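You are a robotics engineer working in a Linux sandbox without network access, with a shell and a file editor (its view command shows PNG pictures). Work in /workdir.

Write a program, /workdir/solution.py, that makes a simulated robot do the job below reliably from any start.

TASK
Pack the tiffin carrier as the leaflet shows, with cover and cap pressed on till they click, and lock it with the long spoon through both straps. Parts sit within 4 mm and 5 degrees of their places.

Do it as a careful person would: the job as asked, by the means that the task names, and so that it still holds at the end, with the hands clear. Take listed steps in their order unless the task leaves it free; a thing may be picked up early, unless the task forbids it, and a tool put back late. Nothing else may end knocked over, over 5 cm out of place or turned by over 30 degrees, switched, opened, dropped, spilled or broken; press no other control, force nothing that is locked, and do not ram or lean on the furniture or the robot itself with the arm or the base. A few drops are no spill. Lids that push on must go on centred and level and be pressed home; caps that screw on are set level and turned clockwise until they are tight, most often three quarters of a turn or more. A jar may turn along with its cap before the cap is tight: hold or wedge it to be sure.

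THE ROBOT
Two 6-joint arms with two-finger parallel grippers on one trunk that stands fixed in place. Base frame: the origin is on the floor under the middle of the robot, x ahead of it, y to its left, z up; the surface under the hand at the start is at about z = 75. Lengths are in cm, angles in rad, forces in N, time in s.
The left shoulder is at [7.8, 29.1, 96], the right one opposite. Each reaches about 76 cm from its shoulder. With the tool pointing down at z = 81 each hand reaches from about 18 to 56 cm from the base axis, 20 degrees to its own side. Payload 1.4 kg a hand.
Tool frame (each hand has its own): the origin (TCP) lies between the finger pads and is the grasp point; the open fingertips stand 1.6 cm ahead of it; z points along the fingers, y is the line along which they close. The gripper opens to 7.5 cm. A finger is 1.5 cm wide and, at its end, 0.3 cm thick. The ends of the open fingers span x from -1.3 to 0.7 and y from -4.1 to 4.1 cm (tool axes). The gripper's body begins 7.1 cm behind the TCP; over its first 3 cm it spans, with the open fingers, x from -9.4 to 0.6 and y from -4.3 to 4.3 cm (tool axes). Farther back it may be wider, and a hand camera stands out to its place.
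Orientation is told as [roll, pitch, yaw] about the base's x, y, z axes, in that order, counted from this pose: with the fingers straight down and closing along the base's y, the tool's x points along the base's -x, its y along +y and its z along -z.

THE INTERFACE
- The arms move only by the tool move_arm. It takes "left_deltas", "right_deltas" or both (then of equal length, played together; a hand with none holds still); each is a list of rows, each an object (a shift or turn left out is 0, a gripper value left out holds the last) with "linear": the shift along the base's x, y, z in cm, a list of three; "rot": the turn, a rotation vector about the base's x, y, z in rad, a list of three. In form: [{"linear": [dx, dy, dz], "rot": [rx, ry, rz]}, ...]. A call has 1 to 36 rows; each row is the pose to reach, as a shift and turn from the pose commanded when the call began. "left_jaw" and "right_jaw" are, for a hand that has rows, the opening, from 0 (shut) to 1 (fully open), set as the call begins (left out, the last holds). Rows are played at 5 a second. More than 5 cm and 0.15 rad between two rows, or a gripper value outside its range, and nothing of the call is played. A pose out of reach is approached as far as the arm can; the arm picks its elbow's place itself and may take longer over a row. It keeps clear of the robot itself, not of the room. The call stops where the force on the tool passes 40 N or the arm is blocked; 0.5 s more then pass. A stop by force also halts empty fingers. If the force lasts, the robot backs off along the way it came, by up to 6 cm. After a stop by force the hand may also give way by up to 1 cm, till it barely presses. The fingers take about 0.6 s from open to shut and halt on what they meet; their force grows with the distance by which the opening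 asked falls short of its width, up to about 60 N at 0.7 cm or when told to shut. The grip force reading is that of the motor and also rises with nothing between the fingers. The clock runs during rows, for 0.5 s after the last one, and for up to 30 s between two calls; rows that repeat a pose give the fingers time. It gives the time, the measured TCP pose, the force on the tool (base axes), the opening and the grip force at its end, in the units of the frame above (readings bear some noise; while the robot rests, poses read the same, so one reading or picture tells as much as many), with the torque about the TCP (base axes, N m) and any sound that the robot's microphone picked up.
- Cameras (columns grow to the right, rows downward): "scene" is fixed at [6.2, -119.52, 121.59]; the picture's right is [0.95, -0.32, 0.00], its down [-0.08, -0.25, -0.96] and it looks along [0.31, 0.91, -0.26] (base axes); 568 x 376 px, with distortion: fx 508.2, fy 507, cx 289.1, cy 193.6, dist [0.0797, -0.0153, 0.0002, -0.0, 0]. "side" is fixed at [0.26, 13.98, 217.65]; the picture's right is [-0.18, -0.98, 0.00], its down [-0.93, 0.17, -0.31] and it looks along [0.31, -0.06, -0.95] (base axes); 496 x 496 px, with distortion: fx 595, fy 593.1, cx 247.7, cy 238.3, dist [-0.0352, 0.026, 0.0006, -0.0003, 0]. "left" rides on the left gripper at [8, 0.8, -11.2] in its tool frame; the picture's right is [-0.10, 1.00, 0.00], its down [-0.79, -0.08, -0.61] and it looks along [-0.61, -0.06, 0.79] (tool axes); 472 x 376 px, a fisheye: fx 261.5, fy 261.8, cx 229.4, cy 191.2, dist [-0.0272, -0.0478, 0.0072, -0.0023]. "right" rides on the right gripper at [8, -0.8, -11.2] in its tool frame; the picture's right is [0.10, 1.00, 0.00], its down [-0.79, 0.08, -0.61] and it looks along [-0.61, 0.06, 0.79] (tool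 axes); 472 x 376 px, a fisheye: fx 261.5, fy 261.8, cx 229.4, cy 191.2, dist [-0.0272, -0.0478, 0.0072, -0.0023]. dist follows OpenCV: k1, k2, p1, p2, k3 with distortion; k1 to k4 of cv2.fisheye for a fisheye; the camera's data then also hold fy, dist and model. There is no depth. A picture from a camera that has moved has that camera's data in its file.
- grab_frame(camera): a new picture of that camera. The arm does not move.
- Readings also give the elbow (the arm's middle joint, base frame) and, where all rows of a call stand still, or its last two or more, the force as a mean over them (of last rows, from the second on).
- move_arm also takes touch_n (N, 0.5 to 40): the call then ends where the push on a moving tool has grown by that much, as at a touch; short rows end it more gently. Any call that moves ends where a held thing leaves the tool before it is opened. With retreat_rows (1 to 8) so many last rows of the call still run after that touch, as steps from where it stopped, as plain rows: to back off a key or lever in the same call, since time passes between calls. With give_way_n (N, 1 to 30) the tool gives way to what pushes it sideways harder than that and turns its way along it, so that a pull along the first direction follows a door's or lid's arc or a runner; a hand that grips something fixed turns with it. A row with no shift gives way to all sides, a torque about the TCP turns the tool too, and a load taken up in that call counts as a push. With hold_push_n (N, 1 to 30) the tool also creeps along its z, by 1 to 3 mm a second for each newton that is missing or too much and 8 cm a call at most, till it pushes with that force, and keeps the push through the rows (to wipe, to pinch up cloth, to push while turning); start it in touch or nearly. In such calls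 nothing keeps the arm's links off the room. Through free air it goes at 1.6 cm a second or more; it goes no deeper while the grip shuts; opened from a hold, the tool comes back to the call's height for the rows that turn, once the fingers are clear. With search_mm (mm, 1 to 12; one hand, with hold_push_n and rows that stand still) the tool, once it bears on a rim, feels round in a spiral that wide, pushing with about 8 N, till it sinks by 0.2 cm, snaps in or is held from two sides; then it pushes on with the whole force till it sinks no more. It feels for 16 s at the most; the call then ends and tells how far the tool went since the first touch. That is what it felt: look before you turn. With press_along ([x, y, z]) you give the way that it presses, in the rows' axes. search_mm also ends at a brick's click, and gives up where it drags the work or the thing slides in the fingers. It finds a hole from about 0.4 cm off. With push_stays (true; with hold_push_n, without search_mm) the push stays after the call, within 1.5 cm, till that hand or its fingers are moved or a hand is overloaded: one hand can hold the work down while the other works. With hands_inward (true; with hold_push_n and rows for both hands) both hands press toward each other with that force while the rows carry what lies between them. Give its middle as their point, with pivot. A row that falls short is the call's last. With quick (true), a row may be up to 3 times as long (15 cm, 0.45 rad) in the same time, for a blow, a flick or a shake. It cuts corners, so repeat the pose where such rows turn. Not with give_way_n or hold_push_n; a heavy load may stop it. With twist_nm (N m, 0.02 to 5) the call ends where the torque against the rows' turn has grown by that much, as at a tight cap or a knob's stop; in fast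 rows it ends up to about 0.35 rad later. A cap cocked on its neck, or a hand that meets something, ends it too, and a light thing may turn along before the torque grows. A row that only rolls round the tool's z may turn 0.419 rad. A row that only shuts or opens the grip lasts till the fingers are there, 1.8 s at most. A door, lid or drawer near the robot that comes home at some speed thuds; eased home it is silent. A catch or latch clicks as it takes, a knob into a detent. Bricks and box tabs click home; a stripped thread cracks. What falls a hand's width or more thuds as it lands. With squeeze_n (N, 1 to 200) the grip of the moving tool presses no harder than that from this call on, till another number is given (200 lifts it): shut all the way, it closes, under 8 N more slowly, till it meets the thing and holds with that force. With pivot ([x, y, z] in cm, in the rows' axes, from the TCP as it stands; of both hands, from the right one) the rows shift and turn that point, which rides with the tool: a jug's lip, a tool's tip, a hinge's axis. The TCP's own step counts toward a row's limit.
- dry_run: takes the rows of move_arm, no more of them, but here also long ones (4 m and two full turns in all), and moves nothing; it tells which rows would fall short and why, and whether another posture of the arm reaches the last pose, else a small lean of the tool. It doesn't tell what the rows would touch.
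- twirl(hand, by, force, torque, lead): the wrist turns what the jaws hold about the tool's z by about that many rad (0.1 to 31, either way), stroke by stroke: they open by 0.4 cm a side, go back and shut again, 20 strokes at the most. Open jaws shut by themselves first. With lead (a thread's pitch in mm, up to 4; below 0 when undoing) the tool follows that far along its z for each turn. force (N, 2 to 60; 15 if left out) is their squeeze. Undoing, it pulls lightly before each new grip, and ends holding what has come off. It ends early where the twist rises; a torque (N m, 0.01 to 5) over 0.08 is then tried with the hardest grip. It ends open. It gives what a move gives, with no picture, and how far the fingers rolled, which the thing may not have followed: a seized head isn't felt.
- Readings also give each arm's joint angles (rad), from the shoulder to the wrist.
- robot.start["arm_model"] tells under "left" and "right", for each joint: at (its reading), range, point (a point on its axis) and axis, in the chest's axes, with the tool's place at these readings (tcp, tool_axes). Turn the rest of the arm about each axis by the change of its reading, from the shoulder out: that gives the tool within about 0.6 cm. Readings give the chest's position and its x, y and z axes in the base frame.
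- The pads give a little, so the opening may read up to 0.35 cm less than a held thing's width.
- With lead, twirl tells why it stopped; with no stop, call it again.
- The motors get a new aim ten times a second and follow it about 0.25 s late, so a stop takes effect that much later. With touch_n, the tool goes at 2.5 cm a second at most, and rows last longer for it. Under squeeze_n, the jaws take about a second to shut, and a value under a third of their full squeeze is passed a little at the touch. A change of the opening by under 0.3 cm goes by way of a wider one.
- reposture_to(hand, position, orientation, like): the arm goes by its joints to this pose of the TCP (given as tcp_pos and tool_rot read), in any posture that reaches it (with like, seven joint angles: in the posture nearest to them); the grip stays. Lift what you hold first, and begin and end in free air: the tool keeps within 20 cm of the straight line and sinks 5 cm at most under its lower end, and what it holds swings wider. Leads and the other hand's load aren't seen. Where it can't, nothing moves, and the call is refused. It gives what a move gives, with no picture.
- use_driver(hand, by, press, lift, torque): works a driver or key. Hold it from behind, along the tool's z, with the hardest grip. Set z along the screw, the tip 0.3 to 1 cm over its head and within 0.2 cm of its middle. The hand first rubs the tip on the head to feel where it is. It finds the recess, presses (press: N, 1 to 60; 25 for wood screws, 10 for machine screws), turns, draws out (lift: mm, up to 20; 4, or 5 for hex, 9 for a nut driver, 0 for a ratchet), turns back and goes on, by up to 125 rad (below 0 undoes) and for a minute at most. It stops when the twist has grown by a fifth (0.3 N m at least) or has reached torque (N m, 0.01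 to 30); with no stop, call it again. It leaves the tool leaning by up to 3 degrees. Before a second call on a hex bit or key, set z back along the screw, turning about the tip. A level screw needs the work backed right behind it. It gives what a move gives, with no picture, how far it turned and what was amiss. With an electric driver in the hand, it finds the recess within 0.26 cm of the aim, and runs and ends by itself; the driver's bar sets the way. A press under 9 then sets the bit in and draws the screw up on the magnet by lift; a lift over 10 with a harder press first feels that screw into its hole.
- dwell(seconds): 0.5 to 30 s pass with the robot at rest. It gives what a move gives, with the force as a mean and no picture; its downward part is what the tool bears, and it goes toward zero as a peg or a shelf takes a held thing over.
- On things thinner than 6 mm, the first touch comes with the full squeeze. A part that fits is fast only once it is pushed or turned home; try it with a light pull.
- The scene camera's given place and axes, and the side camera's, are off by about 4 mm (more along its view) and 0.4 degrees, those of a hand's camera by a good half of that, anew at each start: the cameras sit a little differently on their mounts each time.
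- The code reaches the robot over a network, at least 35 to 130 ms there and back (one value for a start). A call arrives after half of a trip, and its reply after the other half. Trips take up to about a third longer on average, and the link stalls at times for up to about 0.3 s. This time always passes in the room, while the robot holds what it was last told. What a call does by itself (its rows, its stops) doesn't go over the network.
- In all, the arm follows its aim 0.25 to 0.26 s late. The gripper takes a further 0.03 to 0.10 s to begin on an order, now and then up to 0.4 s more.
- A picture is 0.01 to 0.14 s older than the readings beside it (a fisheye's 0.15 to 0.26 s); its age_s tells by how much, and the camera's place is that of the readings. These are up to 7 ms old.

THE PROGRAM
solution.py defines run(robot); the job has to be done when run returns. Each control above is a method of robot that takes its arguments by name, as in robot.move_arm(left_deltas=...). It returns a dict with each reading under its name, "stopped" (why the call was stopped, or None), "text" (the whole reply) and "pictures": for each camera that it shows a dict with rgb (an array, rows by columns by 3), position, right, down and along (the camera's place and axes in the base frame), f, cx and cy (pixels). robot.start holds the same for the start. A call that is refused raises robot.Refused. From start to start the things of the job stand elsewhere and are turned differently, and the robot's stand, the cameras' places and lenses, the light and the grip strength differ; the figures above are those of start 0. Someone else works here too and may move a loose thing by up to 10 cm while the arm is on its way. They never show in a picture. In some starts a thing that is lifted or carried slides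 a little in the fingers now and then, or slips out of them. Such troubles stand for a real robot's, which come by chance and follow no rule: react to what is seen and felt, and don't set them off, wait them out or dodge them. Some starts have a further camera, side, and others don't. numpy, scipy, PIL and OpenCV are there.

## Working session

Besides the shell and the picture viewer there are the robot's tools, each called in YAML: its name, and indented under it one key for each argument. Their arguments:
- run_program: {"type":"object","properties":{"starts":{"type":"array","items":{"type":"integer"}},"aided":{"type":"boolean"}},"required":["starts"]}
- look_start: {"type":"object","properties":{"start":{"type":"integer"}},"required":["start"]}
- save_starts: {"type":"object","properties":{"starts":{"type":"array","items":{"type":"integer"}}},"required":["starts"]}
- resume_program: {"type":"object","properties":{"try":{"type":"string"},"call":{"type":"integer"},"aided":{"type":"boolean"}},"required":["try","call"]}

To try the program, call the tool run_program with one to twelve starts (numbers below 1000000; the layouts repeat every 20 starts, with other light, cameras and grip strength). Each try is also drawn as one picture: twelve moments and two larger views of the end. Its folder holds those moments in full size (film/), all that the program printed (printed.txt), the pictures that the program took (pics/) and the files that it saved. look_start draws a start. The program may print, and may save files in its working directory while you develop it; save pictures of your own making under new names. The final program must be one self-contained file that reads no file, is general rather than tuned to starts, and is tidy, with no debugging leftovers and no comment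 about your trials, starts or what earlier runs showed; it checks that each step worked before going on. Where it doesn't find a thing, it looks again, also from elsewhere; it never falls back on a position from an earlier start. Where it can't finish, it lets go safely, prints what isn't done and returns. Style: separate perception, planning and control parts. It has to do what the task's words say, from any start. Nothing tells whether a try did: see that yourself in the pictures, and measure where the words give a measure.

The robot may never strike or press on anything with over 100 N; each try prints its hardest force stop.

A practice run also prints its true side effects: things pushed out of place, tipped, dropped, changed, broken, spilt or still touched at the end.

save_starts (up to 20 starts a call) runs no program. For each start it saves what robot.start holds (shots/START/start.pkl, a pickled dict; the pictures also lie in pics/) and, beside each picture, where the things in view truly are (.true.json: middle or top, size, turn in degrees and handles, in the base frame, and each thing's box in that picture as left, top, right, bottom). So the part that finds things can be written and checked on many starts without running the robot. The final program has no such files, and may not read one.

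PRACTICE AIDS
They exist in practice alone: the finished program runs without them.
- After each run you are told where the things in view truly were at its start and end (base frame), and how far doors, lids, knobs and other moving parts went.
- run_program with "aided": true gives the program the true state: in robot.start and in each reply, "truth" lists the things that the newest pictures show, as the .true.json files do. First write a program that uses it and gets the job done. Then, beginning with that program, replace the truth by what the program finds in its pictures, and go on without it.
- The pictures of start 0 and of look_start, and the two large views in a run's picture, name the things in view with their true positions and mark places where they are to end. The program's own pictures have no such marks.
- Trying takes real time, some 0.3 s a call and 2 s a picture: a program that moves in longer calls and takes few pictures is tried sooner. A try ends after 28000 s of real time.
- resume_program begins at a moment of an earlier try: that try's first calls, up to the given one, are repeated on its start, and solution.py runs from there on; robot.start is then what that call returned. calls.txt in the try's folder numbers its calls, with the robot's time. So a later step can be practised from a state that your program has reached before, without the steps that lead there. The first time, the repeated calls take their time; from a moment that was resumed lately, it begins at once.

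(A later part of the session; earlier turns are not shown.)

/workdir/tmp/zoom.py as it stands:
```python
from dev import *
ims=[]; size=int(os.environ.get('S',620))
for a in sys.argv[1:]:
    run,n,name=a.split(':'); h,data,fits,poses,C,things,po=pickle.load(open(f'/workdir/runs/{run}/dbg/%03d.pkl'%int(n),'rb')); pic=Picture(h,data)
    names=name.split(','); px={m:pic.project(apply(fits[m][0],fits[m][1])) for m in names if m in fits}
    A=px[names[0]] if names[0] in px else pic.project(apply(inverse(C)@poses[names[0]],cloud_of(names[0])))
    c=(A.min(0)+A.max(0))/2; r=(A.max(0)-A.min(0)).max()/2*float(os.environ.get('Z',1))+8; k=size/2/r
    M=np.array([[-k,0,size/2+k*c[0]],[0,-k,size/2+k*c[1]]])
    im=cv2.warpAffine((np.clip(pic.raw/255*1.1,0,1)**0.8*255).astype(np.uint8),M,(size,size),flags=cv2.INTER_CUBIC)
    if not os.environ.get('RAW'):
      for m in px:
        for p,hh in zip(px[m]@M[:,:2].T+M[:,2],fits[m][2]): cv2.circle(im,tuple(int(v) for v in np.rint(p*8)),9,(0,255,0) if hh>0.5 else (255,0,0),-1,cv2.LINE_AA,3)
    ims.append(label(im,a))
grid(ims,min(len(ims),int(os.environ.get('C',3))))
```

View /workdir/tmp/a.jpg

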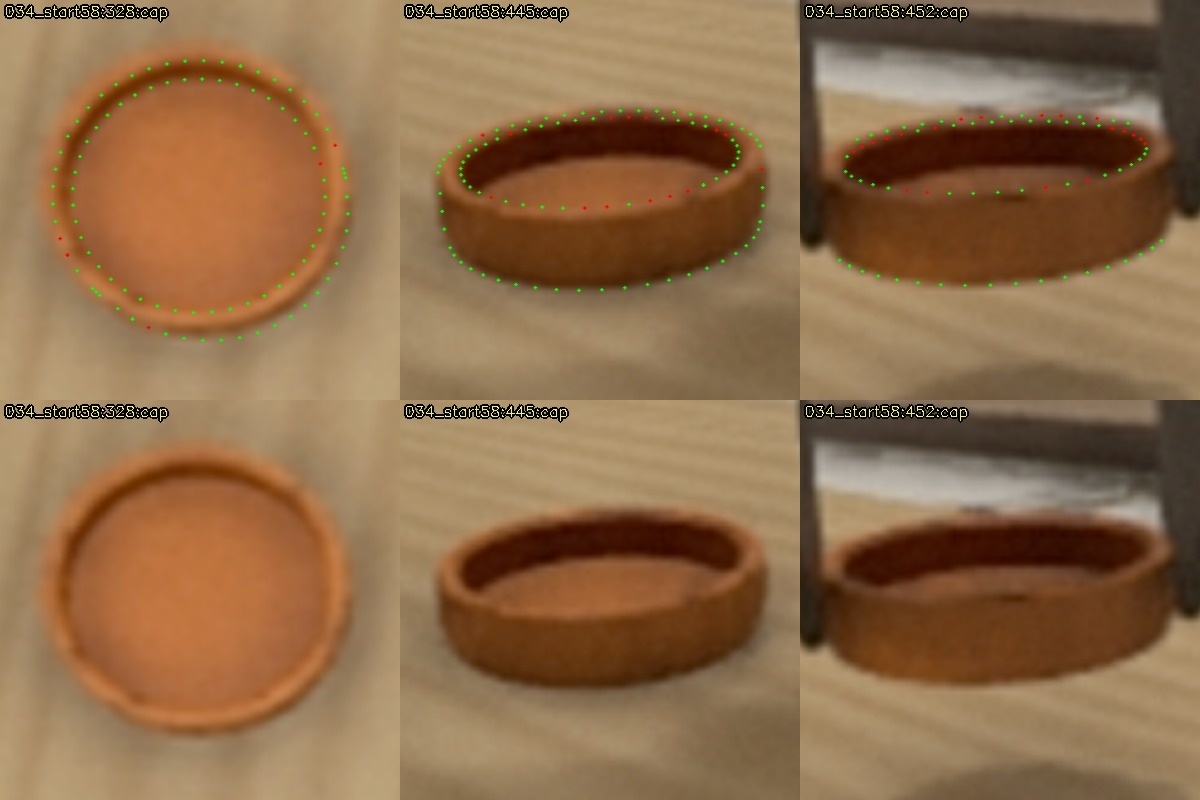

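```bash
cd /workdir/tmp; export OMP_NUM_THREADS=1 OPENBLAS_NUM_THREADS=1; awk '/^414 /{f=1} /^431 /{f=0} f' ../runs/034_start58/calls.log | cut -c1-190;  awk '/^484 /{f=1} /^495 /{f=0} f' ../runs/034_start58/calls.log | cut -c1-190; grep -B12 -A6 "squeeze_n': 4" ../runs/032_start51/calls.log | cut -c1-190; S=400 C=3 Z=1.6 python zoom.py 034_start58:419:cap 034_start58:424:cap 034_start58:488:cap
```

```text
414 move r 6  [40.86, 8.92, 79.37] [-0.4, -0.7, 0.7] 6.22  
415 move r 5  [40.95, 8.88, 79.1] [-0.7, -1.1, 1.1] 6.22  
416 move r 8  [40.95, 8.9, 77.84] [0.1, 0.6, -0.1] 6.22  
   sunk [ 0.22 -0.13  0.22  0.01  0.   -0.01]
417 move r 4 {'right_jaw': 0.0} [40.97, 8.87, 77.77] [0.1, 0.1, 0.8] 4.0  
418 move r 9  [41.17, 8.98, 80.21] [1.0, 1.4, -0.7] 4.0  
419 look r  cap 0.85/75/0 board1 0.92/86/3
   held [-0.06 -0.06 -0.48 -0.01 -0.01  0.01]
[ck 419]
== down cap [37.84  7.31 77.97] tilt 1.69 cost 9.5
421 move r 28  [41.48, 9.15, 83.5] [0.9, 1.5, -0.1] 4.0  
422 move r 28  [35.26, 2.24, 84.55] [-1.6, -1.6, 0.7] 4.0  
423 move r 28  [39.51, 7.22, 81.83] [0.8, 0.7, -0.9] 4.0  
424 look r  cap 0.89/75/2 board1 0.96/64/9 dal 0.21/47/0 rice 0.20/79/0 frame 0.28/33/1
425 move r 10  [39.58, 7.12, 80.51] [0.2, -0.1, 0.4] 4.0  
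426 move r 8  [39.48, 6.99, 79.67] [-0.8, -0.3, 0.8] 4.0  
427 move r 20 {'squeeze_n': 4} [40.75, 5.22, 79.58] [-0.9, 0.3, 1.9] 4.08  
428 move r 4 {'squeeze_n': 200, 'right_jaw': 0.6773333333333333} [40.76, 5.12, 79.35] [0.0, -1.4, 0.6] 5.08  
429 move r 12  [41.65, 3.72, 81.1] [-1.0, -0.1, -0.8] 5.08  
430 move r 10  [41.77, 3.66, 86.95] [0.3, -0.4, -1.1] 5.08  
[ck 430]
432 move r 25  [29.89, -21.43, 91.84] [-0.4, -0.3, -0.4] 5.08  
433 move r 25  [25.19, -45.83, 103.45] [1.1, 1.4, -0.3] 5.08  
435 move l 30  [39.95, 5.63, 89.02] [-1.2, 1.4, -0.4] 6.19  
436 look l  board1 0.93/49/1 board2 0.77/27/0 lid 0.84/175/1 dal 0.22/114/0 rice 0.23/95/0 bread 0.24/165/1 pot 0.11/44/0 frame 0.51/190/14
438 move l 15  [39.62, 6.05, 88.81] [0.7, -0.4, 0.1] 6.19  
439 look l  board1 0.93/51/2 dal 0.14/68/1 rice 0.02/50/0 frame 0.29/53/0
   search cap 1.59 (array([37.51,  8.38, 76.64]), array([ 0.,  0., -1.]))
439 look l  cap* 0.85/88/7 board1 0.93/51/2 dal 0.14/69/1 rice 0.02/51/0 frame 0.32/53/0
== locate cap True [37.56  8.36 76.61] [ 0.  0. -1.]
== pick cap left 4.4 ('odd', 2.0, 4.2, array([ 0.46,  0.5 , -0.73]))
441 move l 26 {'left_jaw': 0.8266666666666667} [37.98, 7.46, 83.31] [1.2, -0.5, 0.1] 6.19  
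442 move l 26 {'left_jaw': 0.8266666666666667} [38.26, 7.74, 83.18] [-1.1, 1.4, -0.1] 6.19  
443 look l  cap 0.79/98/7 board1 0.89/91/2
444 move l 9  [37.85, 8.09, 78.64] [-0.4, 0.4, 0.3] 6.19  
445 look l  cap 0.85/98/4 board1 0.89/90/1
446 move l 6  [38.24, 7.79, 78.8] [-0.1, 0.3, 0.2] 6.19  
447 move l 6  [38.07, 7.91, 78.72] [0.1, 0.7, 1.0] 6.19  
448 move l 5  [38.34, 7.98, 78.42] [-0.3, -0.2, 0.0] 6.19  
449 move l 8  [38.28, 8.13, 77.08] [-0.6, -1.3, 2.3] 6.19  
   sunk [ 0.13  0.04  0.31  0.   -0.   -0.01]
450 move l 4 {'left_jaw': 0.0} [38.28, 8.17, 77.08] [-1.1, 0.6, 2.2] 4.04  
451 move l 9  [38.45, 8.08, 79.66] [0.3, 0.8, -0.4] 4.04  
452 look l  cap 0.78/76/0 board1 0.88/84/3
   held [-0.15  0.15 -0.36  0.   -0.01  0.  ]
[ck 452]
== down cap [37.34 11.39 77.97] tilt 1.66 cost 11.1
454 move l 26  [37.66, 9.34, 81.51] [1.0, -0.5, -0.2] 4.04  
455 move l 26  [33.62, 12.76, 82.04] [0.5, -0.9, -0.1] 4.04  
456 move l 26  [30.27, 16.03, 85.65] [0.0, 0.2, -0.6] 4.04  
457 move l 26  [38.93, 11.35, 81.02] [-2.2, 2.1, 0.0] 4.04 [ 0.89  0.81  1.7   0.92  2.23 -1.52] ['the left forearm leant on something, up to 9 N']
458 look l  cap 0.81/76/2 board1 0.95/68/7 dal 0.27/74/0 frame 0.22/48/0
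459 move l 10  [38.81, 11.81, 78.88] [-0.4, -1.3, 1.6] 4.04 [ 0.88  0.87  1.71  0.87  2.24 -1.53] ['the left forearm leant on something, up to 10 N']
460 move l 6  [38.74, 11.75, 78.85] [-0.4, 0.3, 4.1] 4.04  
461 move l 23 {'squeeze_n': 4} [37.53, 10.67, 78.88] [-0.2, 1.6, 2.5] 4.08 [ 0.94  0.9   1.68  0.92  2.28 -1.44] ['the left forearm leant on something, up to 5 N']
462 move l 4 {'squeeze_n': 200, 'left_jaw': 0.6773333333333333} [37.36, 10.65, 78.68] [-0.2, 2.2, 1.1] 5.08 [ 0.94  0.9   1.68  0.92  2.26 -1.44] ['the left forearm leant on something, up to
463 move l 14  [36.02, 10.34, 80.16] [0.4, 1.3, -0.8] 5.08 [ 0.98  0.9   1.65  1.04  2.25 -1.39] ['the left forearm leant on something, up to 6 N']
464 move l 10  [36.43, 10.22, 86.2] [0.3, -1.2, -0.3] 5.08  
[ck 464]
466 move l 29  [37.31, 10.57, 88.88] [1.1, -1.4, 0.2] 5.08  
467 look l  board1 0.95/61/1 board2 0.85/39/0 lid 0.65/128/0 dal 0.18/115/3 rice 0.31/108/3 bread 0.24/167/3 pot 0.24/31/0 frame 0.46/194/16 spoon 0.66/50/0
469 move l 15  [36.81, 11.05, 88.84] [0.3, 0.4, -0.2] 5.08  
470 look l  board1 0.96/55/1 dal 0.26/88/3 rice 0.52/36/0 frame 0.27/59/1
   search cap 1.69 (array([38.31, 12.45, 76.62]), array([-0.,  0., -1.]))
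470 look l  cap 0.81/96/3 board1 0.96/55/2 dal 0.26/88/2 rice 0.51/36/0 frame 0.25/62/0
== locate cap True [38.34 12.46 76.61] [-0.  0. -1.]
== pick cap left 4.4 ('odd', 2.0, 4.2, array([ 0.64,  0.23, -0.73]))
472 move l 19 {'left_jaw': 0.8266666666666667} [37.51, 11.81, 88.09] [1.6, -0.8, -0.3] 6.18  
473 move l 19 {'left_jaw': 0.8266666666666667} [38.74, 12.22, 82.51] [-0.3, 1.2, 0.3] 6.18  
474 look l  cap 0.76/97/5 board1 0.95/67/1
475 move l 10  [38.65, 12.23, 78.21] [0.3, -0.3, 0.6] 6.18  
476 look l  cap 0.83/97/4 board1 0.94/61/1
477 move l 6  [38.65, 12.27, 78.2] [-0.2, -0.8, 0.3] 6.18  
478 move l 6  [38.76, 12.27, 78.44] [-0.2, 0.5, 0.3] 6.18  
479 move l 6  [38.98, 12.07, 78.07] [0.1, 0.5, 0.1] 6.18  
480 move l 10  [38.68, 12.14, 76.68] [-1.0, 1.1, 2.4] 6.19  
   sunk [ 0.25 -0.07  0.18  0.01 -0.01 -0.01]
481 move l 4 {'left_jaw': 0.0} [38.69, 12.15, 76.67] [-1.3, 0.8, 3.0] 4.05  
482 move l 11  [39.16, 11.84, 79.56] [0.8, 0.1, -1.8] 4.05  
483 look l  cap 0.87/74/0 board1 0.96/55/1
   held [ 0.02 -0.04 -0.27  0.01 -0.04  0.01]
[ck 483]
== down cap [37.44 11.45 77.96] tilt 1.63 cost 10.3
485 move l 30  [39.25, 11.79, 81.85] [-0.7, 0.0, -0.2] 4.05  
486 move l 30  [38.72, 11.42, 82.22] [-0.5, 1.2, 0.5] 4.05  
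487 move l 30  [38.69, 11.53, 80.47] [1.1, -0.9, -0.1] 4.05  
488 look l  cap* 0.86/77/1 board1 0.95/68/9 dal 0.27/52/2 frame 0.16/43/0
489 move l 9  [38.64, 11.5, 79.28] [0.4, 0.5, 1.0] 4.05  
490 move l 7  [38.71, 11.36, 78.99] [-1.5, 0.5, 1.5] 4.05  
491 move l 22 {'squeeze_n': 4} [37.36, 10.39, 79.0] [-0.2, 1.6, 1.5] 4.09 [ 0.94  0.89  1.68  0.93  2.24 -1.44] ['the left forearm leant on something, up to 5 N']
492 move l 4 {'squeeze_n': 200, 'left_jaw': 0.6786666666666666} [37.36, 10.37, 79.0] [-0.2, 1.2, 0.3] 5.08  
493 move l 13  [35.99, 9.83, 80.69] [-0.6, 0.6, -0.8] 5.08  
494 move l 10  [36.38, 9.68, 86.73] [0.9, -0.5, -0.2] 5.08  
[ck 494]
496 move l 29  [36.93, 10.4, 88.92] [1.1, -1.0, 0.1] 5.08  
497 look l  board1 0.95/61/1 board2 0.54/41/0 lid 0.49/128/1 dal 0.09/124/2 rice 0.28/89/2 bread 0.21/145/6 pot 0.07/31/1 frame 0.36/193/2 spoon 0.73/43/1
499 move l 15  [36.56, 10.96, 88.8] [1.0, -0.7, -0.6] 5.08  
500 look l  board1 0.95/54/1 dal 0.36/90/3 rice 0.30/40/1 frame 0.20/67/1
   search cap 1.39 (array([34.99,  9.79, 75.81]), array([-0.,  0.,  1.]))
500 look l  cap 0.95/72/0 board1 0.95/54/0 dal 0.36/90/3 rice 0.29/40/1 frame 0.20/67/0
== locate cap True [34.97  9.79 75.81] [-0.  0.  1.]
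== pick cap right 1.1 final
502 move l 27  [26.5, 45.74, 102.88] [-0.3, -0.2, -0.4] 5.08  
504 move r 21 {'right_jaw': 0.8266666666666667} [33.06, -19.71, 99.92] [0.4, -0.2, -1.9] 6.18  
505 move r 21 {'right_jaw': 0.8266666666666667} [36.1, 10.16, 84.45] [-0.8, -1.1, 0.7] 6.18  
506 look r  cap 0.96/74/0 board1 0.92/83/1
507 move r 9  [35.76, 10.12, 79.78] [-0.5, -0.1, 0.5] 6.18  
508 look r  cap 0.94/75/2 board1 0.92/61/3
509 move r 6  [35.89, 9.99, 79.44] [0.0, 0.0, -0.5] 6.18  
510 move r 6  [35.88, 10.03, 79.57] [0.4, 0.4, 0.1] 6.18  
511 move r 6  [36.04, 10.17, 79.55] [0.7, -0.1, 0.0] 6.18  
512 move r 5  [36.28, 10.05, 79.19] [-1.4, -0.8, 0.3] 6.18  
513 move r 8  [36.3, 9.69, 78.07] [0.0, 0.1, 0.6] 6.18  
   sunk [ 0.09 -0.2   0.04  0.    0.01  0.  ]
514 move r 4 {'right_jaw': 0.0} [36.33, 9.67, 78.04] [-0.3, 0.6, 3.0] 4.02  
515 move r 9  [36.29, 9.57, 80.22] [0.2, 0.5, -0.9] 4.02  
516 look r  cap 0.91/51/2 board1 0.92/67/2
   held [ 0.06  0.12  0.17  0.   -0.01 -0.  ]
[ck 516]
518 move r 18  [40.12, -2.38, 93.26] [1.0, 0.7, 0.1] 4.02  
519 move r 18  [34.52, -10.33, 91.05] [1.2, 1.1, 0.0] 4.02  
520 look r  cap 0.91/51/0 bread 0.21/168/4 frame 0.25/176/2 pot 0.10/57/0 board1 0.94/74/1 board2 0.60/57/0 dal 0.16/114/4 rice 0.16/114/0 spoon 0.81/115/1
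       cap [-0.01 -0.16  3.29  0.7   0.28 -0.63] sd [0.09 0.09 0.07 1.27 1.34 7.26] 
!! TROUBLE the carrier is not where it was
[ck 520]
521 move r 4 {'right_jaw': 0.0} [34.51, -10.34, 91.05] [0.4, 1.1, -0.3] 4.02  
522 move l 4 {'left_jaw': 0.6773333333333333} [26.58, 45.84, 102.94] [-1.1, 0.5, 0.1] 5.08  
524 move l 29  [34.53, 4.87, 96.85] [-0.1, 1.3, 0.1] 5.08  
525 look l  board2 0.96/49/5 cap 0.87/39/4 dal 0.30/103/19 rice 0.39/111/3 bread 0.22/187/3 pot 0.28/49/5 spoon 0.93/102/0
527 move l 29  [20.42, 1.63, 99.37] [0.4, 0.9, -0.4] 5.08  
528 look l  board1 0.93/40/1 board2 0.81/73/1 lid 0.88/208/0 cap 0.91/36/0 dal 0.14/121/2 rice 0.19/124/3 bread 0.15/188/1 pot 0.26/67/0 spoon 0.57/113/0
   search frame 0.08 (array([ 33.07, -10.88,  75.01]), array([-0.,  0.,  1.]))
   search frame 0.08 (array([ 33.07, -10.88,  75.01]), array([-0.,  0.,  1.]))
   search frame 0.08 (array([ 33.07, -10.88,  75.01]), array([-0.,  0.,  1.]))
530 move l 24  [32.83, 5.65, 98.09] [-2.0, 0.4, -0.6] 5.08  
531 move l 24  [46.77, 4.81, 97.11] [-1.9, -0.2, -0.2] 5.08  
532 look l  board2 0.74/84/2 lid 0.77/196/1 dal 0.13/124/3 rice 0.21/125/1 bread 0.21/182/4 pot 0.21/65/4 spoon 0.90/79/1
   search frame 1.47 (array([ 33.87, -15.44,  75.02]), array([-0., -0.,  1.]))
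532 look l  bread 0.70/157/3 frame 0.86/205/9 board2 0.95/62/3 lid 0.87/171/1 dal 0.69/151/1 rice 0.88/138/0 pot 0.83/36/3 spoon 0.91/79/0
== locate frame True [ 33.9  -15.44  75.02] [-0. -0.  1.]
534 move l 21  [34.79, 24.03, 99.97] [1.6, 0.3, 0.9] 5.08  
535 move l 21  [26.48, 45.62, 102.73] [-0.6, -0.1, -1.1] 5.08  
537 move r 18  [34.8, -15.76, 90.87] [0.4, 0.8, 0.1] 4.02  
538 look r  cap 0.89/52/0 bread 0.86/160/6 frame 0.89/177/15 pot 0.90/57/4 board1 0.93/66/2 board2 0.90/38/0 dal 0.69/113/11 rice 0.74/114/2 spoon 0.87/60/0
       cap [-0.18  0.03  3.21  0.08 -0.92  0.43] sd [0.05 0.06 0.06 1.18 1.22 7.49] 
539 move r 11  [34.85, -15.84, 88.51] [-0.9, 0.7, 0.1] 4.02  
540 look r  cap 0.95/51/0 bread 0.88/174/5 frame 0.88/142/13 board1 0.93/59/0 board2 0.88/39/0 dal 0.71/116/8 rice 0.73/116/1 spoon 0.86/56/0
       cap [-0.04 -0.07  0.87 -0.14 -0.06  0.33] sd [0.04 0.05 0.05 0.95 0.98 7.49] 
541 move r 6  [34.86, -15.79, 88.75] [-0.3, -0.6, 0.1] 4.02  
542 look r  cap 0.94/52/0 bread 0.88/178/4 frame 0.85/146/10 pot 0.74/32/2 board1 0.92/60/0 board2 0.87/38/0 dal 0.72/114/6 rice 0.77/112/1 spoon 0.84/56/1
       cap [ 0.01  0.03  1.11  0.63 -0.57  0.12] sd [0.04 0.04 0.05 0.83 0.86 7.49] 
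543 move r 11  [34.97, -15.83, 87.64] [-1.2, -0.7, 4.4] 4.02  
544 look r  cap 0.95/52/0 bread 0.91/162/4 frame 0.88/133/8 board1 0.94/58/0 board2 0.87/39/0 dal 0.71/115/4 rice 0.74/115/1 spoon 0.84/53/0
       cap [ 0.09  0.03  0.05  0.13 -0.49 -0.04] sd [0.04 0.05 0.05 0.99 1.01 7.55] 
545 move r 6  [35.01, -15.83, 87.63] [-0.3, -0.6, 4.9] 4.02  
546 look r  cap 0.95/52/0 bread 0.92/163/4 frame 0.89/134/7 board1 0.95/58/0 board2 0.89/38/0 dal 0.72/114/3 rice 0.74/115/1 spoon 0.84/53/0
       cap [ 0.14  0.06  0.03  0.29 -0.73 -0.04] sd [0.05 0.05 0.05 1.02 1.04 7.62] 
547 move r 7  [34.91, -15.87, 87.47] [-0.8, 0.0, 11.0] 4.02 [ 0.45  0.17  2.06  0.62  1.51 -0.18] ['heard: snap']
548 move r 7  [34.98, -15.87, 87.54] [-1.0, -0.3, 6.8] 4.02  
549 move r 4 {'squeeze_n': 200, 'right_jaw': 0.6693333333333332} [34.69, -16.0, 87.17] [-0.7, 0.1, 0.3] 5.03  
550 look r  cap 0.95/74/1 bread 0.90/153/4 frame 0.85/118/6 board1 0.92/55/0 board2 0.87/40/1 dal 0.72/115/3 rice 0.75/115/0 spoon 0.86/55/0
551 move r 17  [34.84, -16.02, 93.27] [1.1, 0.0, -1.7] 5.03  
552 look r  cap 0.89/74/1 bread 0.86/195/2 frame 0.85/177/6 board1 0.95/76/1 board2 0.88/39/0 dal 0.70/112/3 rice 0.71/107/1 spoon 0.87/66/0
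== seated cap [0.05 0.15 1.82] 0.012 [ 0.1 -0.2 10.7]
[ck 552]
== pick lid right 0.0 final
554 move r 21 {'right_jaw': 0.3706666666666667} [35.83, -47.02, 85.77] [-0.9, 1.0, 0.3] 2.82  
555 look r  lid 0.85/210/10 board2 0.98/90/5 dal 0.65/44/2 frame 0.73/40/2 spoon 0.89/85/1
556 move r 9  [35.77, -47.03, 82.18] [0.4, 1.2, 0.6] 2.82  
557 look r  lid 0.91/200/3 board2 0.97/78/4 spoon 0.91/71/1
558 move r 6  [36.04, -47.13, 81.93] [-1.5, -0.9, 0.2] 2.82  
559 move r 7  [35.87, -47.07, 80.6] [-0.1, 0.3, -0.5] 2.82  
560 move r 7  [35.91, -47.13, 79.75] [0.2, -1.1, -0.1] 2.82  
   sunk [ 0.07  0.02  0.03  0.   -0.   -0.  ]
561 move r 4 {'right_jaw': 0.0} [35.91, -47.18, 79.72] [0.5, 0.2, 1.2] 0.69  
562 move r 10  [36.04, -47.2, 82.17] [-0.1, 0.0, -0.8] 0.7  
563 look r  lid 0.95/176/0 board2 0.97/81/5 spoon 0.91/75/0
   held [ 0.05 -0.1   0.07 -0.01 -0.   -0.  ]
[ck 563]
565 move r 23  [33.85, -40.51, 84.44] [0.2, 0.0, 0.1] 0.0 [-0.33  0.24  2.1   0.65  1.52 -0.43] ['stopped in row 10 (right hand): the held thing left the tool; the commanded pose is now the 
!! TROUBLE stopped in row 10 (right hand): the held thing left the tool; the commanded pose is now the measured one
[ck 565]
566 repo r 0 {'hand': 'right', 'position': [33.85, -40.51, 84.44], 'orientation': [-0.017, -0.155, 0.105], 'like': [-0.326, 0.244, 0.0, 2.096, 0.653, 1.524, -0.426]} [33.85, -40.51, 84.45] [
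567 move r 4 {'right_jaw': 0.0} [33.85, -40.51, 84.45] [-0.2, 0.3, 0.5] 0.0  
568 move l 4 {'left_jaw': 0.6773333333333333} [26.57, 45.74, 102.82] [0.3, -0.9, 0.2] 5.08  
569 move r 4 {'right_jaw': 0.2} [33.86, -40.5, 84.45] [0.9, -0.6, -0.3] 1.5  
571 move r 11  [33.87, -39.89, 88.9] [-1.9, 0.5, 0.2] 1.5  
572 look r  board2 0.97/81/2 dal 0.61/76/0 rice 0.93/69/1 bread 0.88/29/1 frame 0.78/55/4 spoon 0.91/72/1
574 move r 15  [34.35, -39.97, 88.76] [-0.3, 0.1, 0.3] 1.5  
575 look r  board2 0.92/51/1 spoon 0.93/131/3
   search lid 0.87 (array([ 34.6 , -44.8 ,  75.77]), array([0., 0., 1.]))
575 look r  lid 0.89/144/1 board2 0.92/59/1 spoon 0.93/131/3
== locate lid True [ 34.61 -44.82  75.76] [0. 0. 1.]
== pick lid right 0.6 final
577 move r 24 {'right_jaw': 0.3706666666666667} [35.18, -44.71, 85.6] [0.4, 1.3, 1.6] 2.81  
578 look r  lid 0.89/211/1 board2 0.98/100/5 dal 0.77/64/0 rice 0.86/55/0 bread 0.83/32/1 frame 0.69/56/3 spoon 0.89/96/2
579 move r 10  [35.36, -45.02, 82.32] [0.1, 0.3, 0.2] 2.81  
580 look r  lid 0.94/205/0 board2 0.96/92/2 dal 0.80/47/0 rice 0.87/32/1 frame 0.79/43/3 spoon 0.84/80/1
581 move r 6  [35.1, -44.93, 82.06] [0.1, -0.1, 0.4] 2.81  
582 move r 8  [35.19, -45.01, 80.76] [0.2, 0.7, 0.9] 2.81  
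583 move r 9  [35.15, -44.95, 79.93] [0.4, 0.0, -0.6] 2.81  
   sunk [-0.09  0.03 -0.09 -0.   -0.   -0.  ]
584 move r 4 {'right_jaw': 0.0} [35.14, -44.98, 79.93] [0.4, 0.2, 1.6] 0.68  
585 move r 11  [35.25, -45.06, 82.71] [0.1, 0.3, -2.0] 0.68  
586 look r  lid 0.95/182/1 board2 0.97/94/2 dal 0.80/50/0 rice 0.91/34/0 frame 0.73/44/2 spoon 0.88/75/0
   held [ 0.03  0.04 -0.09 -0.02 -0.   -0.  ]
[ck 586]
588 move r 22  [31.21, -29.13, 90.12] [0.0, 0.3, -1.3] 0.68  
589 move r 22  [35.32, -15.47, 95.54] [0.1, 0.0, -0.5] 0.68  
590 look r  lid 0.95/180/1 bread 0.87/139/1 frame 0.73/92/4 board1 0.95/60/2 board2 0.87/22/0 cap 0.80/43/0 dal 0.64/78/3 rice 0.72/100/0
       lid [-0.06 -0.04  3.92  1.03  0.02 -0.27] sd [0.04 0.04 0.04 0.64 0.58 0.63] 
591 move r 8  [35.24, -15.63, 94.91] [0.4, 0.0, -1.2] 0.68  
592 look r  lid 0.97/181/0 bread 0.87/138/3 frame 0.79/75/3 board1 0.94/59/0 board2 0.77/21/0 cap 0.73/35/0 dal 0.64/80/3 rice 0.73/104/0
       lid [ 0.02  0.01  3.25 -0.28  0.09  0.9 ] sd [0.03 0.03 0.04 0.48 0.43 0.47] 
593 move r 13  [35.55, -15.59, 94.27] [-1.5, -0.9, 5.8] 0.68  
594 look r  lid 0.95/176/0 bread 0.86/135/1 frame 0.72/71/2 board1 0.94/66/0 board2 0.78/20/0 cap 0.70/34/0 dal 0.70/77/4 rice 0.72/100/0
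       lid [-0.18 -0.3   2.68 -1.54  0.56 -0.66] sd [0.04 0.04 0.04 0.59 0.53 0.61] 
595 move r 8  [34.99, -15.69, 94.65] [-0.6, -0.4, -2.0] 0.68  
596 look r  lid 0.96/181/0 bread 0.86/129/2 frame 0.82/50/13 board1 0.95/60/1 board2 0.79/22/0 cap 0.63/22/0 dal 0.68/87/8 rice 0.73/110/2
       lid [0.02 0.33 3.   0.29 1.   0.35] sd [0.03 0.03 0.03 0.46 0.41 0.47] 
597 move r 6  [34.97, -15.58, 94.88] [-0.9, 0.0, -0.4] 0.68  
598 look r  lid 0.97/181/0 bread 0.88/136/2 frame 0.80/65/2 board1 0.94/60/0 board2 0.82/21/0 cap 0.73/32/0 dal 0.66/81/4 rice 0.73/108/1
       lid [ 0.13  0.23  3.25 -0.17  0.53  0.75] sd [0.03 0.03 0.03 0.39 0.35 0.39] 
599 move r 13  [35.1, -15.48, 93.52] [1.7, 0.1, -0.3] 0.68  
600 look r  lid 0.95/122/0 bread 0.87/129/1 frame 0.79/57/4 board1 0.92/58/0 board2 0.78/21/0 dal 0.66/89/4 rice 0.73/108/0
       lid [ 0.    0.03  1.88 -0.27  0.9   0.28] sd [0.04 0.04 0.04 0.59 0.53 0.62] 
601 move r 8  [35.25, -15.59, 92.22] [-0.3, -0.6, -0.2] 0.68  
602 look r  lid 0.91/103/0 bread 0.79/121/2 frame 0.90/97/5 board1 0.92/58/0 board2 0.84/22/0 dal 0.66/100/3 rice 0.75/114/0
       lid [ 0.01  0.01  0.61 -0.28  0.11 -0.15] sd [0.04 0.04 0.04 0.62 0.55 0.63] 
603 move r 9  [35.2, -15.61, 91.51] [-1.0, 0.8, 3.1] 0.68  
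604 look r  lid 0.90/99/1 bread 0.86/102/1 frame 0.88/137/6 board1 0.94/56/0 board2 0.82/23/1 dal 0.68/106/2 rice 0.76/117/0
       lid [-0.01  0.05 -0.07 -0.16  0.36 -0.13] sd [0.03 0.04 0.04 0.62 0.55 0.64] 
605 move r 4 {'squeeze_n': 200, 'right_jaw': 0.22400000000000003} [35.11, -15.65, 91.2] [0.5, -0.3, -0.1] 1.68  
606 look r  lid 0.93/117/0 frame 0.89/144/3 board1 0.93/53/0 board2 0.86/23/0 dal 0.67/109/1 rice 0.75/119/1 bread 0.80/103/2
607 move r 17  [35.14, -15.72, 97.19] [0.0, 0.5, -1.0] 1.68  
608 look r  lid 0.94/127/2 frame 0.80/96/3 board1 0.93/83/1 board2 0.81/21/0 dal 0.66/69/2 rice 0.66/87/0 bread 0.77/88/1
== seated lid [-0.01  0.04 12.33] 0.004 [ 0.1  -0.1  12.45]
[ck 608]
== pick spoon right 0.4 final
610 move r 20 {'right_jaw': 0.6693333333333332} [38.19, -30.25, 95.88] [0.1, 0.5, 0.0] 4.98  
611 move r 20 {'right_jaw': 0.6693333333333332} [48.03, -44.55, 84.07] [-1.1, 0.1, -0.3] 4.98  
612 look r  spoon 0.90/59/1 board2 0.95/49/2
613 move r 8  [47.97, -44.63, 79.94] [-0.4, -0.8, 0.4] 4.98  
614 look r  spoon 0.86/62/1 board2 0.96/43/2
615 move r 6  [48.01, -44.71, 78.86] [0.3, 0.7, 0.8] 4.98  
616 move r 8  [47.96, -44.39, 77.52] [-0.3, -0.5, 1.0] 4.98  
   sunk [ 0.01 -0.01  0.29 -0.    0.    0.  ]
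617 move r 4 {'right_jaw': 0.0} [48.01, -44.37, 77.52] [0.0, -0.6, 1.2] 2.91  
618 move r 9  [47.89, -44.21, 79.47] [0.1, -0.8, -1.2] 2.91  
619 look r  spoon 0.91/52/1 board2 0.96/43/2
   held [-0.09 -0.05  0.3   0.   -0.01  0.01]
[ck 619]
621 move r 21  [53.34, -30.46, 88.96] [-2.2, 0.1, -0.8] 2.91  
623 move l 20  [30.36, 21.38, 99.82] [1.1, 0.0, 1.0] 5.08  
624 move l 20  [36.54, 1.18, 106.42] [-2.0, 1.5, -1.4] 5.08  
625 look l  spoon 0.85/92/1 lid 0.90/151/4 frame 0.83/165/3 board2 0.98/79/4 dal 0.64/114/0 rice 0.84/116/2 bread 0.87/103/2
626 look r  spoon 0.96/53/1 board2 0.92/50/1
       spoon [15.58  0.27  0.1   0.33  0.95  0.3 ] sd [0.07 0.09 0.07 1.68 0.6  0.6 ] ('tip', array([15.58,  0.25,  0.19]))
627 move r 16  [51.78, -29.42, 88.9] [1.5, -0.3, 0.3] 2.91  
628 look l  spoon 0.91/84/1 lid 0.90/131/1 frame 0.86/166/4 board2 0.97/79/2 dal 0.61/114/0 rice 0.84/116/2 bread 0.86/103/2
629 look r  spoon 0.96/54/0 board2 0.96/53/0
       spoon [13.64  0.02 -0.06  0.55  0.69 -0.01] sd [0.06 0.06 0.06 1.3  0.46 0.47] ('tip', array([13.64,  0.02, -0.  ]))
630 move r 15  [50.68, -28.62, 88.98] [1.9, 0.1, -0.4] 2.91  
631 look l  spoon 0.88/86/1 lid 0.90/131/0 frame 0.84/144/2 board2 0.97/79/1 dal 0.69/110/0 rice 0.85/115/2 bread 0.86/103/2
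632 look r  spoon 0.95/52/1 board2 0.96/54/1
       spoon [12.31 -0.1  -0.01  1.19  0.57  0.13] sd [0.06 0.08 0.06 1.31 0.56 0.58] ('tip', array([12.31, -0.11,  0.04]))
633 move r 17  [48.27, -26.37, 89.04] [1.2, 0.5, -0.3] 2.91  
634 look l  spoon 0.91/83/0 lid 0.85/128/0 frame 0.86/144/2 board2 0.97/71/1 dal 0.67/111/0 rice 0.86/115/1 bread 0.84/102/3
635 look r  spoon 0.95/52/1 board2 0.93/58/1
       spoon [ 9.07  0.01 -0.01  0.93 -0.19 -0.13] sd [0.06 0.07 0.06 1.31 0.58 0.59] ('tip', array([ 9.07,  0.02, -0.02]))
636 move r 15  [45.74, -24.24, 89.08] [1.6, 0.9, -0.8] 2.91  
637 look l  spoon 0.93/88/0 lid 0.85/127/0 frame 0.83/139/3 board2 0.97/57/1 dal 0.70/111/0 rice 0.85/115/1 bread 0.81/103/2
638 look r  spoon 0.94/47/1 frame 0.87/26/1 board2 0.97/77/1
       spoon [ 5.8  -0.05  0.06 -0.6  -0.13  0.86] sd [0.05 0.05 0.06 1.3  0.56 0.59] ('tip', array([ 5.8 , -0.12,  0.04]))
639 move r 16  [43.19, -22.07, 89.1] [1.1, -0.2, -0.8] 2.91  
640 look l  spoon 0.93/84/0 lid 0.84/129/0 frame 0.82/137/2 board2 0.96/48/1 dal 0.69/111/0 rice 0.86/115/1 bread 0.81/103/3
641 look r  spoon 0.91/44/2 lid 0.95/38/0 frame 0.87/36/2 board2 0.97/71/0
       spoon [ 2.49  0.06  0.03 -0.04 -0.26 -0.27] sd [0.05 0.04 0.05 1.3  0.56 0.53] ('tip', array([2.49, 0.08, 0.01]))
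642 move r 12  [42.12, -21.14, 89.08] [1.1, 0.6, -0.6] 2.91  
643 look l  spoon 0.90/77/0 lid 0.84/129/0 frame 0.87/115/2 board2 0.96/44/1 dal 0.69/111/0 rice 0.85/116/1 bread 0.83/103/2
644 look r  spoon 0.85/35/1 lid 0.95/67/0 frame 0.69/36/2 board2 0.97/68/1
       spoon [ 1.06  0.05  0.04 -0.21 -0.25  0.03] sd [0.05 0.04 0.05 1.39 0.58 0.56] ('tip', array([1.06, 0.05, 0.01]))
645 move r 6  [41.72, -20.81, 89.17] [1.1, -1.4, 0.6] 2.91  
646 look l  spoon 0.89/81/1 lid 0.82/121/0 frame 0.83/121/2 board2 0.96/48/0 dal 0.68/112/1 rice 0.85/115/1 bread 0.84/103/2
647 look r  spoon 0.90/36/0 lid 0.95/76/0 frame 0.79/36/1 board2 0.97/66/0
       spoon [ 0.56  0.05  0.07  0.61 -0.9   0.26] sd [0.05 0.04 0.05 1.42 0.58 0.55] ('tip', array([ 0.56,  0.02, -0.01]))
648 move r 7  [41.3, -20.49, 89.09] [0.3, 0.5, -0.1] 2.91  
649 look l  spoon 0.87/80/1 lid 0.79/121/0 frame 0.86/120/2 board2 0.96/48/0 dal 0.70/111/1 rice 0.85/116/1 bread 0.81/102/2
650 look r  spoon 0.92/35/1 lid 0.94/80/1 frame 0.80/34/1 board2 0.97/64/0
       spoon [-0.   -0.01  0.05  0.02 -0.5   0.44] sd [0.05 0.04 0.05 1.44 0.58 0.54] ('tip', array([-0.  , -0.05,  0.01]))
651 move r 4 {'squeeze_n': 200, 'right_jaw': 0.5213333333333333} [41.21, -20.47, 89.1] [0.4, -0.3, -0.7] 3.92  
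652 look l  spoon 0.89/91/4 lid 0.78/121/0 frame 0.85/120/2 board2 0.96/47/1 dal 0.70/112/1 rice 0.82/115/1 bread 0.81/99/2
653 look r  spoon 0.95/47/6 lid 0.95/82/1 frame 0.92/39/1 board2 0.96/56/1
654 move r 17  [41.21, -20.36, 95.09] [-0.3, -1.1, 0.9] 3.92  
655 look l  spoon 0.91/104/2 lid 0.80/121/1 frame 0.85/125/3 board2 0.97/78/1 dal 0.69/110/0 rice 0.87/115/1 bread 0.82/100/2
656 look r  spoon 0.94/46/2 lid 0.95/61/2 frame 0.80/44/1 board2 0.96/84/0
== seated spoon [-1.39 -0.   13.65] 0.009 [ 1.2  -1.    1.95]
[ck 656]
658 move l 20  [30.24, 21.13, 99.64] [0.2, -0.8, -0.4] 5.08  
659 move l 20  [26.39, 45.46, 102.74] [-0.4, -1.1, -0.5] 5.08  
661 move r 19  [33.18, -15.62, 99.62] [-0.1, -0.7, -0.4] 3.92  
662 look r  lid 0.93/133/4 frame 0.85/131/2 spoon 0.91/82/3 board1 0.97/104/2 board2 0.87/45/0 dal 0.66/95/1 rice 0.80/101/1 bread 0.82/84/3
664 move r 23  [24.93, -45.97, 103.03] [-0.3, 0.8, -1.2] 3.92  
666 move l 21  [29.62, 16.75, 99.55] [-0.7, 0.1, -1.5] 5.08  
667 move l 21  [32.51, -11.42, 98.93] [-0.8, 1.6, -0.9] 5.08  
668 look l  lid 0.89/125/1 frame 0.84/105/1 spoon 0.94/65/1 board2 0.96/79/1 dal 0.60/42/3 rice 0.78/86/3 bread 0.79/70/1
670 move l 21  [29.71, 16.9, 99.84] [0.5, -0.9, 0.8] 5.08  
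671 move l 21  [26.35, 45.37, 102.87] [-0.1, -0.9, -1.1] 5.08  
380 move l 4 {'left_jaw': 0.0} [49.52, 43.63, 77.03] [-0.8, -1.6, 2.9] 4.05  
381 move l 9  [49.53, 43.77, 79.31] [0.4, 0.5, -0.7] 4.05  
382 look l  cap 0.90/75/1 board2 0.85/30/1
   held [-0.13 -0.19 -0.15 -0.   -0.07 -0.02]
[ck 382]
== down cap [41.57 40.16 78.01] tilt 1.73 cost 10.0
384 move l 31  [40.96, 40.25, 82.35] [1.5, 0.6, -0.1] 4.05  
385 move l 31  [40.78, 40.33, 81.6] [1.0, 0.2, -0.6] 4.05  
386 move l 31  [41.17, 40.17, 79.78] [-1.5, -1.1, 0.1] 4.05  
387 look l  cap 0.93/75/1 board1 0.85/29/0 board2 0.93/48/2 lid 0.90/108/0 dal 0.69/119/0 rice 0.82/83/1 bread 0.70/51/1 frame 0.87/87/0
388 move l 17  [40.79, 39.88, 78.54] [-0.7, 0.0, 0.6] 4.05  
389 move l 8  [40.91, 39.98, 78.32] [-2.9, -0.4, 4.2] 4.05  
390 move l 24 {'squeeze_n': 4} [39.62, 41.62, 78.09] [1.8, 0.1, 1.3] 4.13  
391 move l 4 {'squeeze_n': 200, 'left_jaw': 0.6839999999999999} [39.4, 41.73, 78.01] [-0.1, 0.1, -0.1] 5.13  
392 move l 16  [37.85, 42.63, 79.85] [0.7, -0.3, -0.6] 5.13  
393 move l 13  [37.9, 42.32, 85.89] [-1.0, 0.1, 0.1] 5.13  
[ck 393]
395 move l 18  [37.92, 41.21, 85.68] [-0.4, -0.3, -0.4] 5.13  
396 move l 18  [40.27, 40.37, 88.75] [-1.3, -0.3, -0.5] 5.13  
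```

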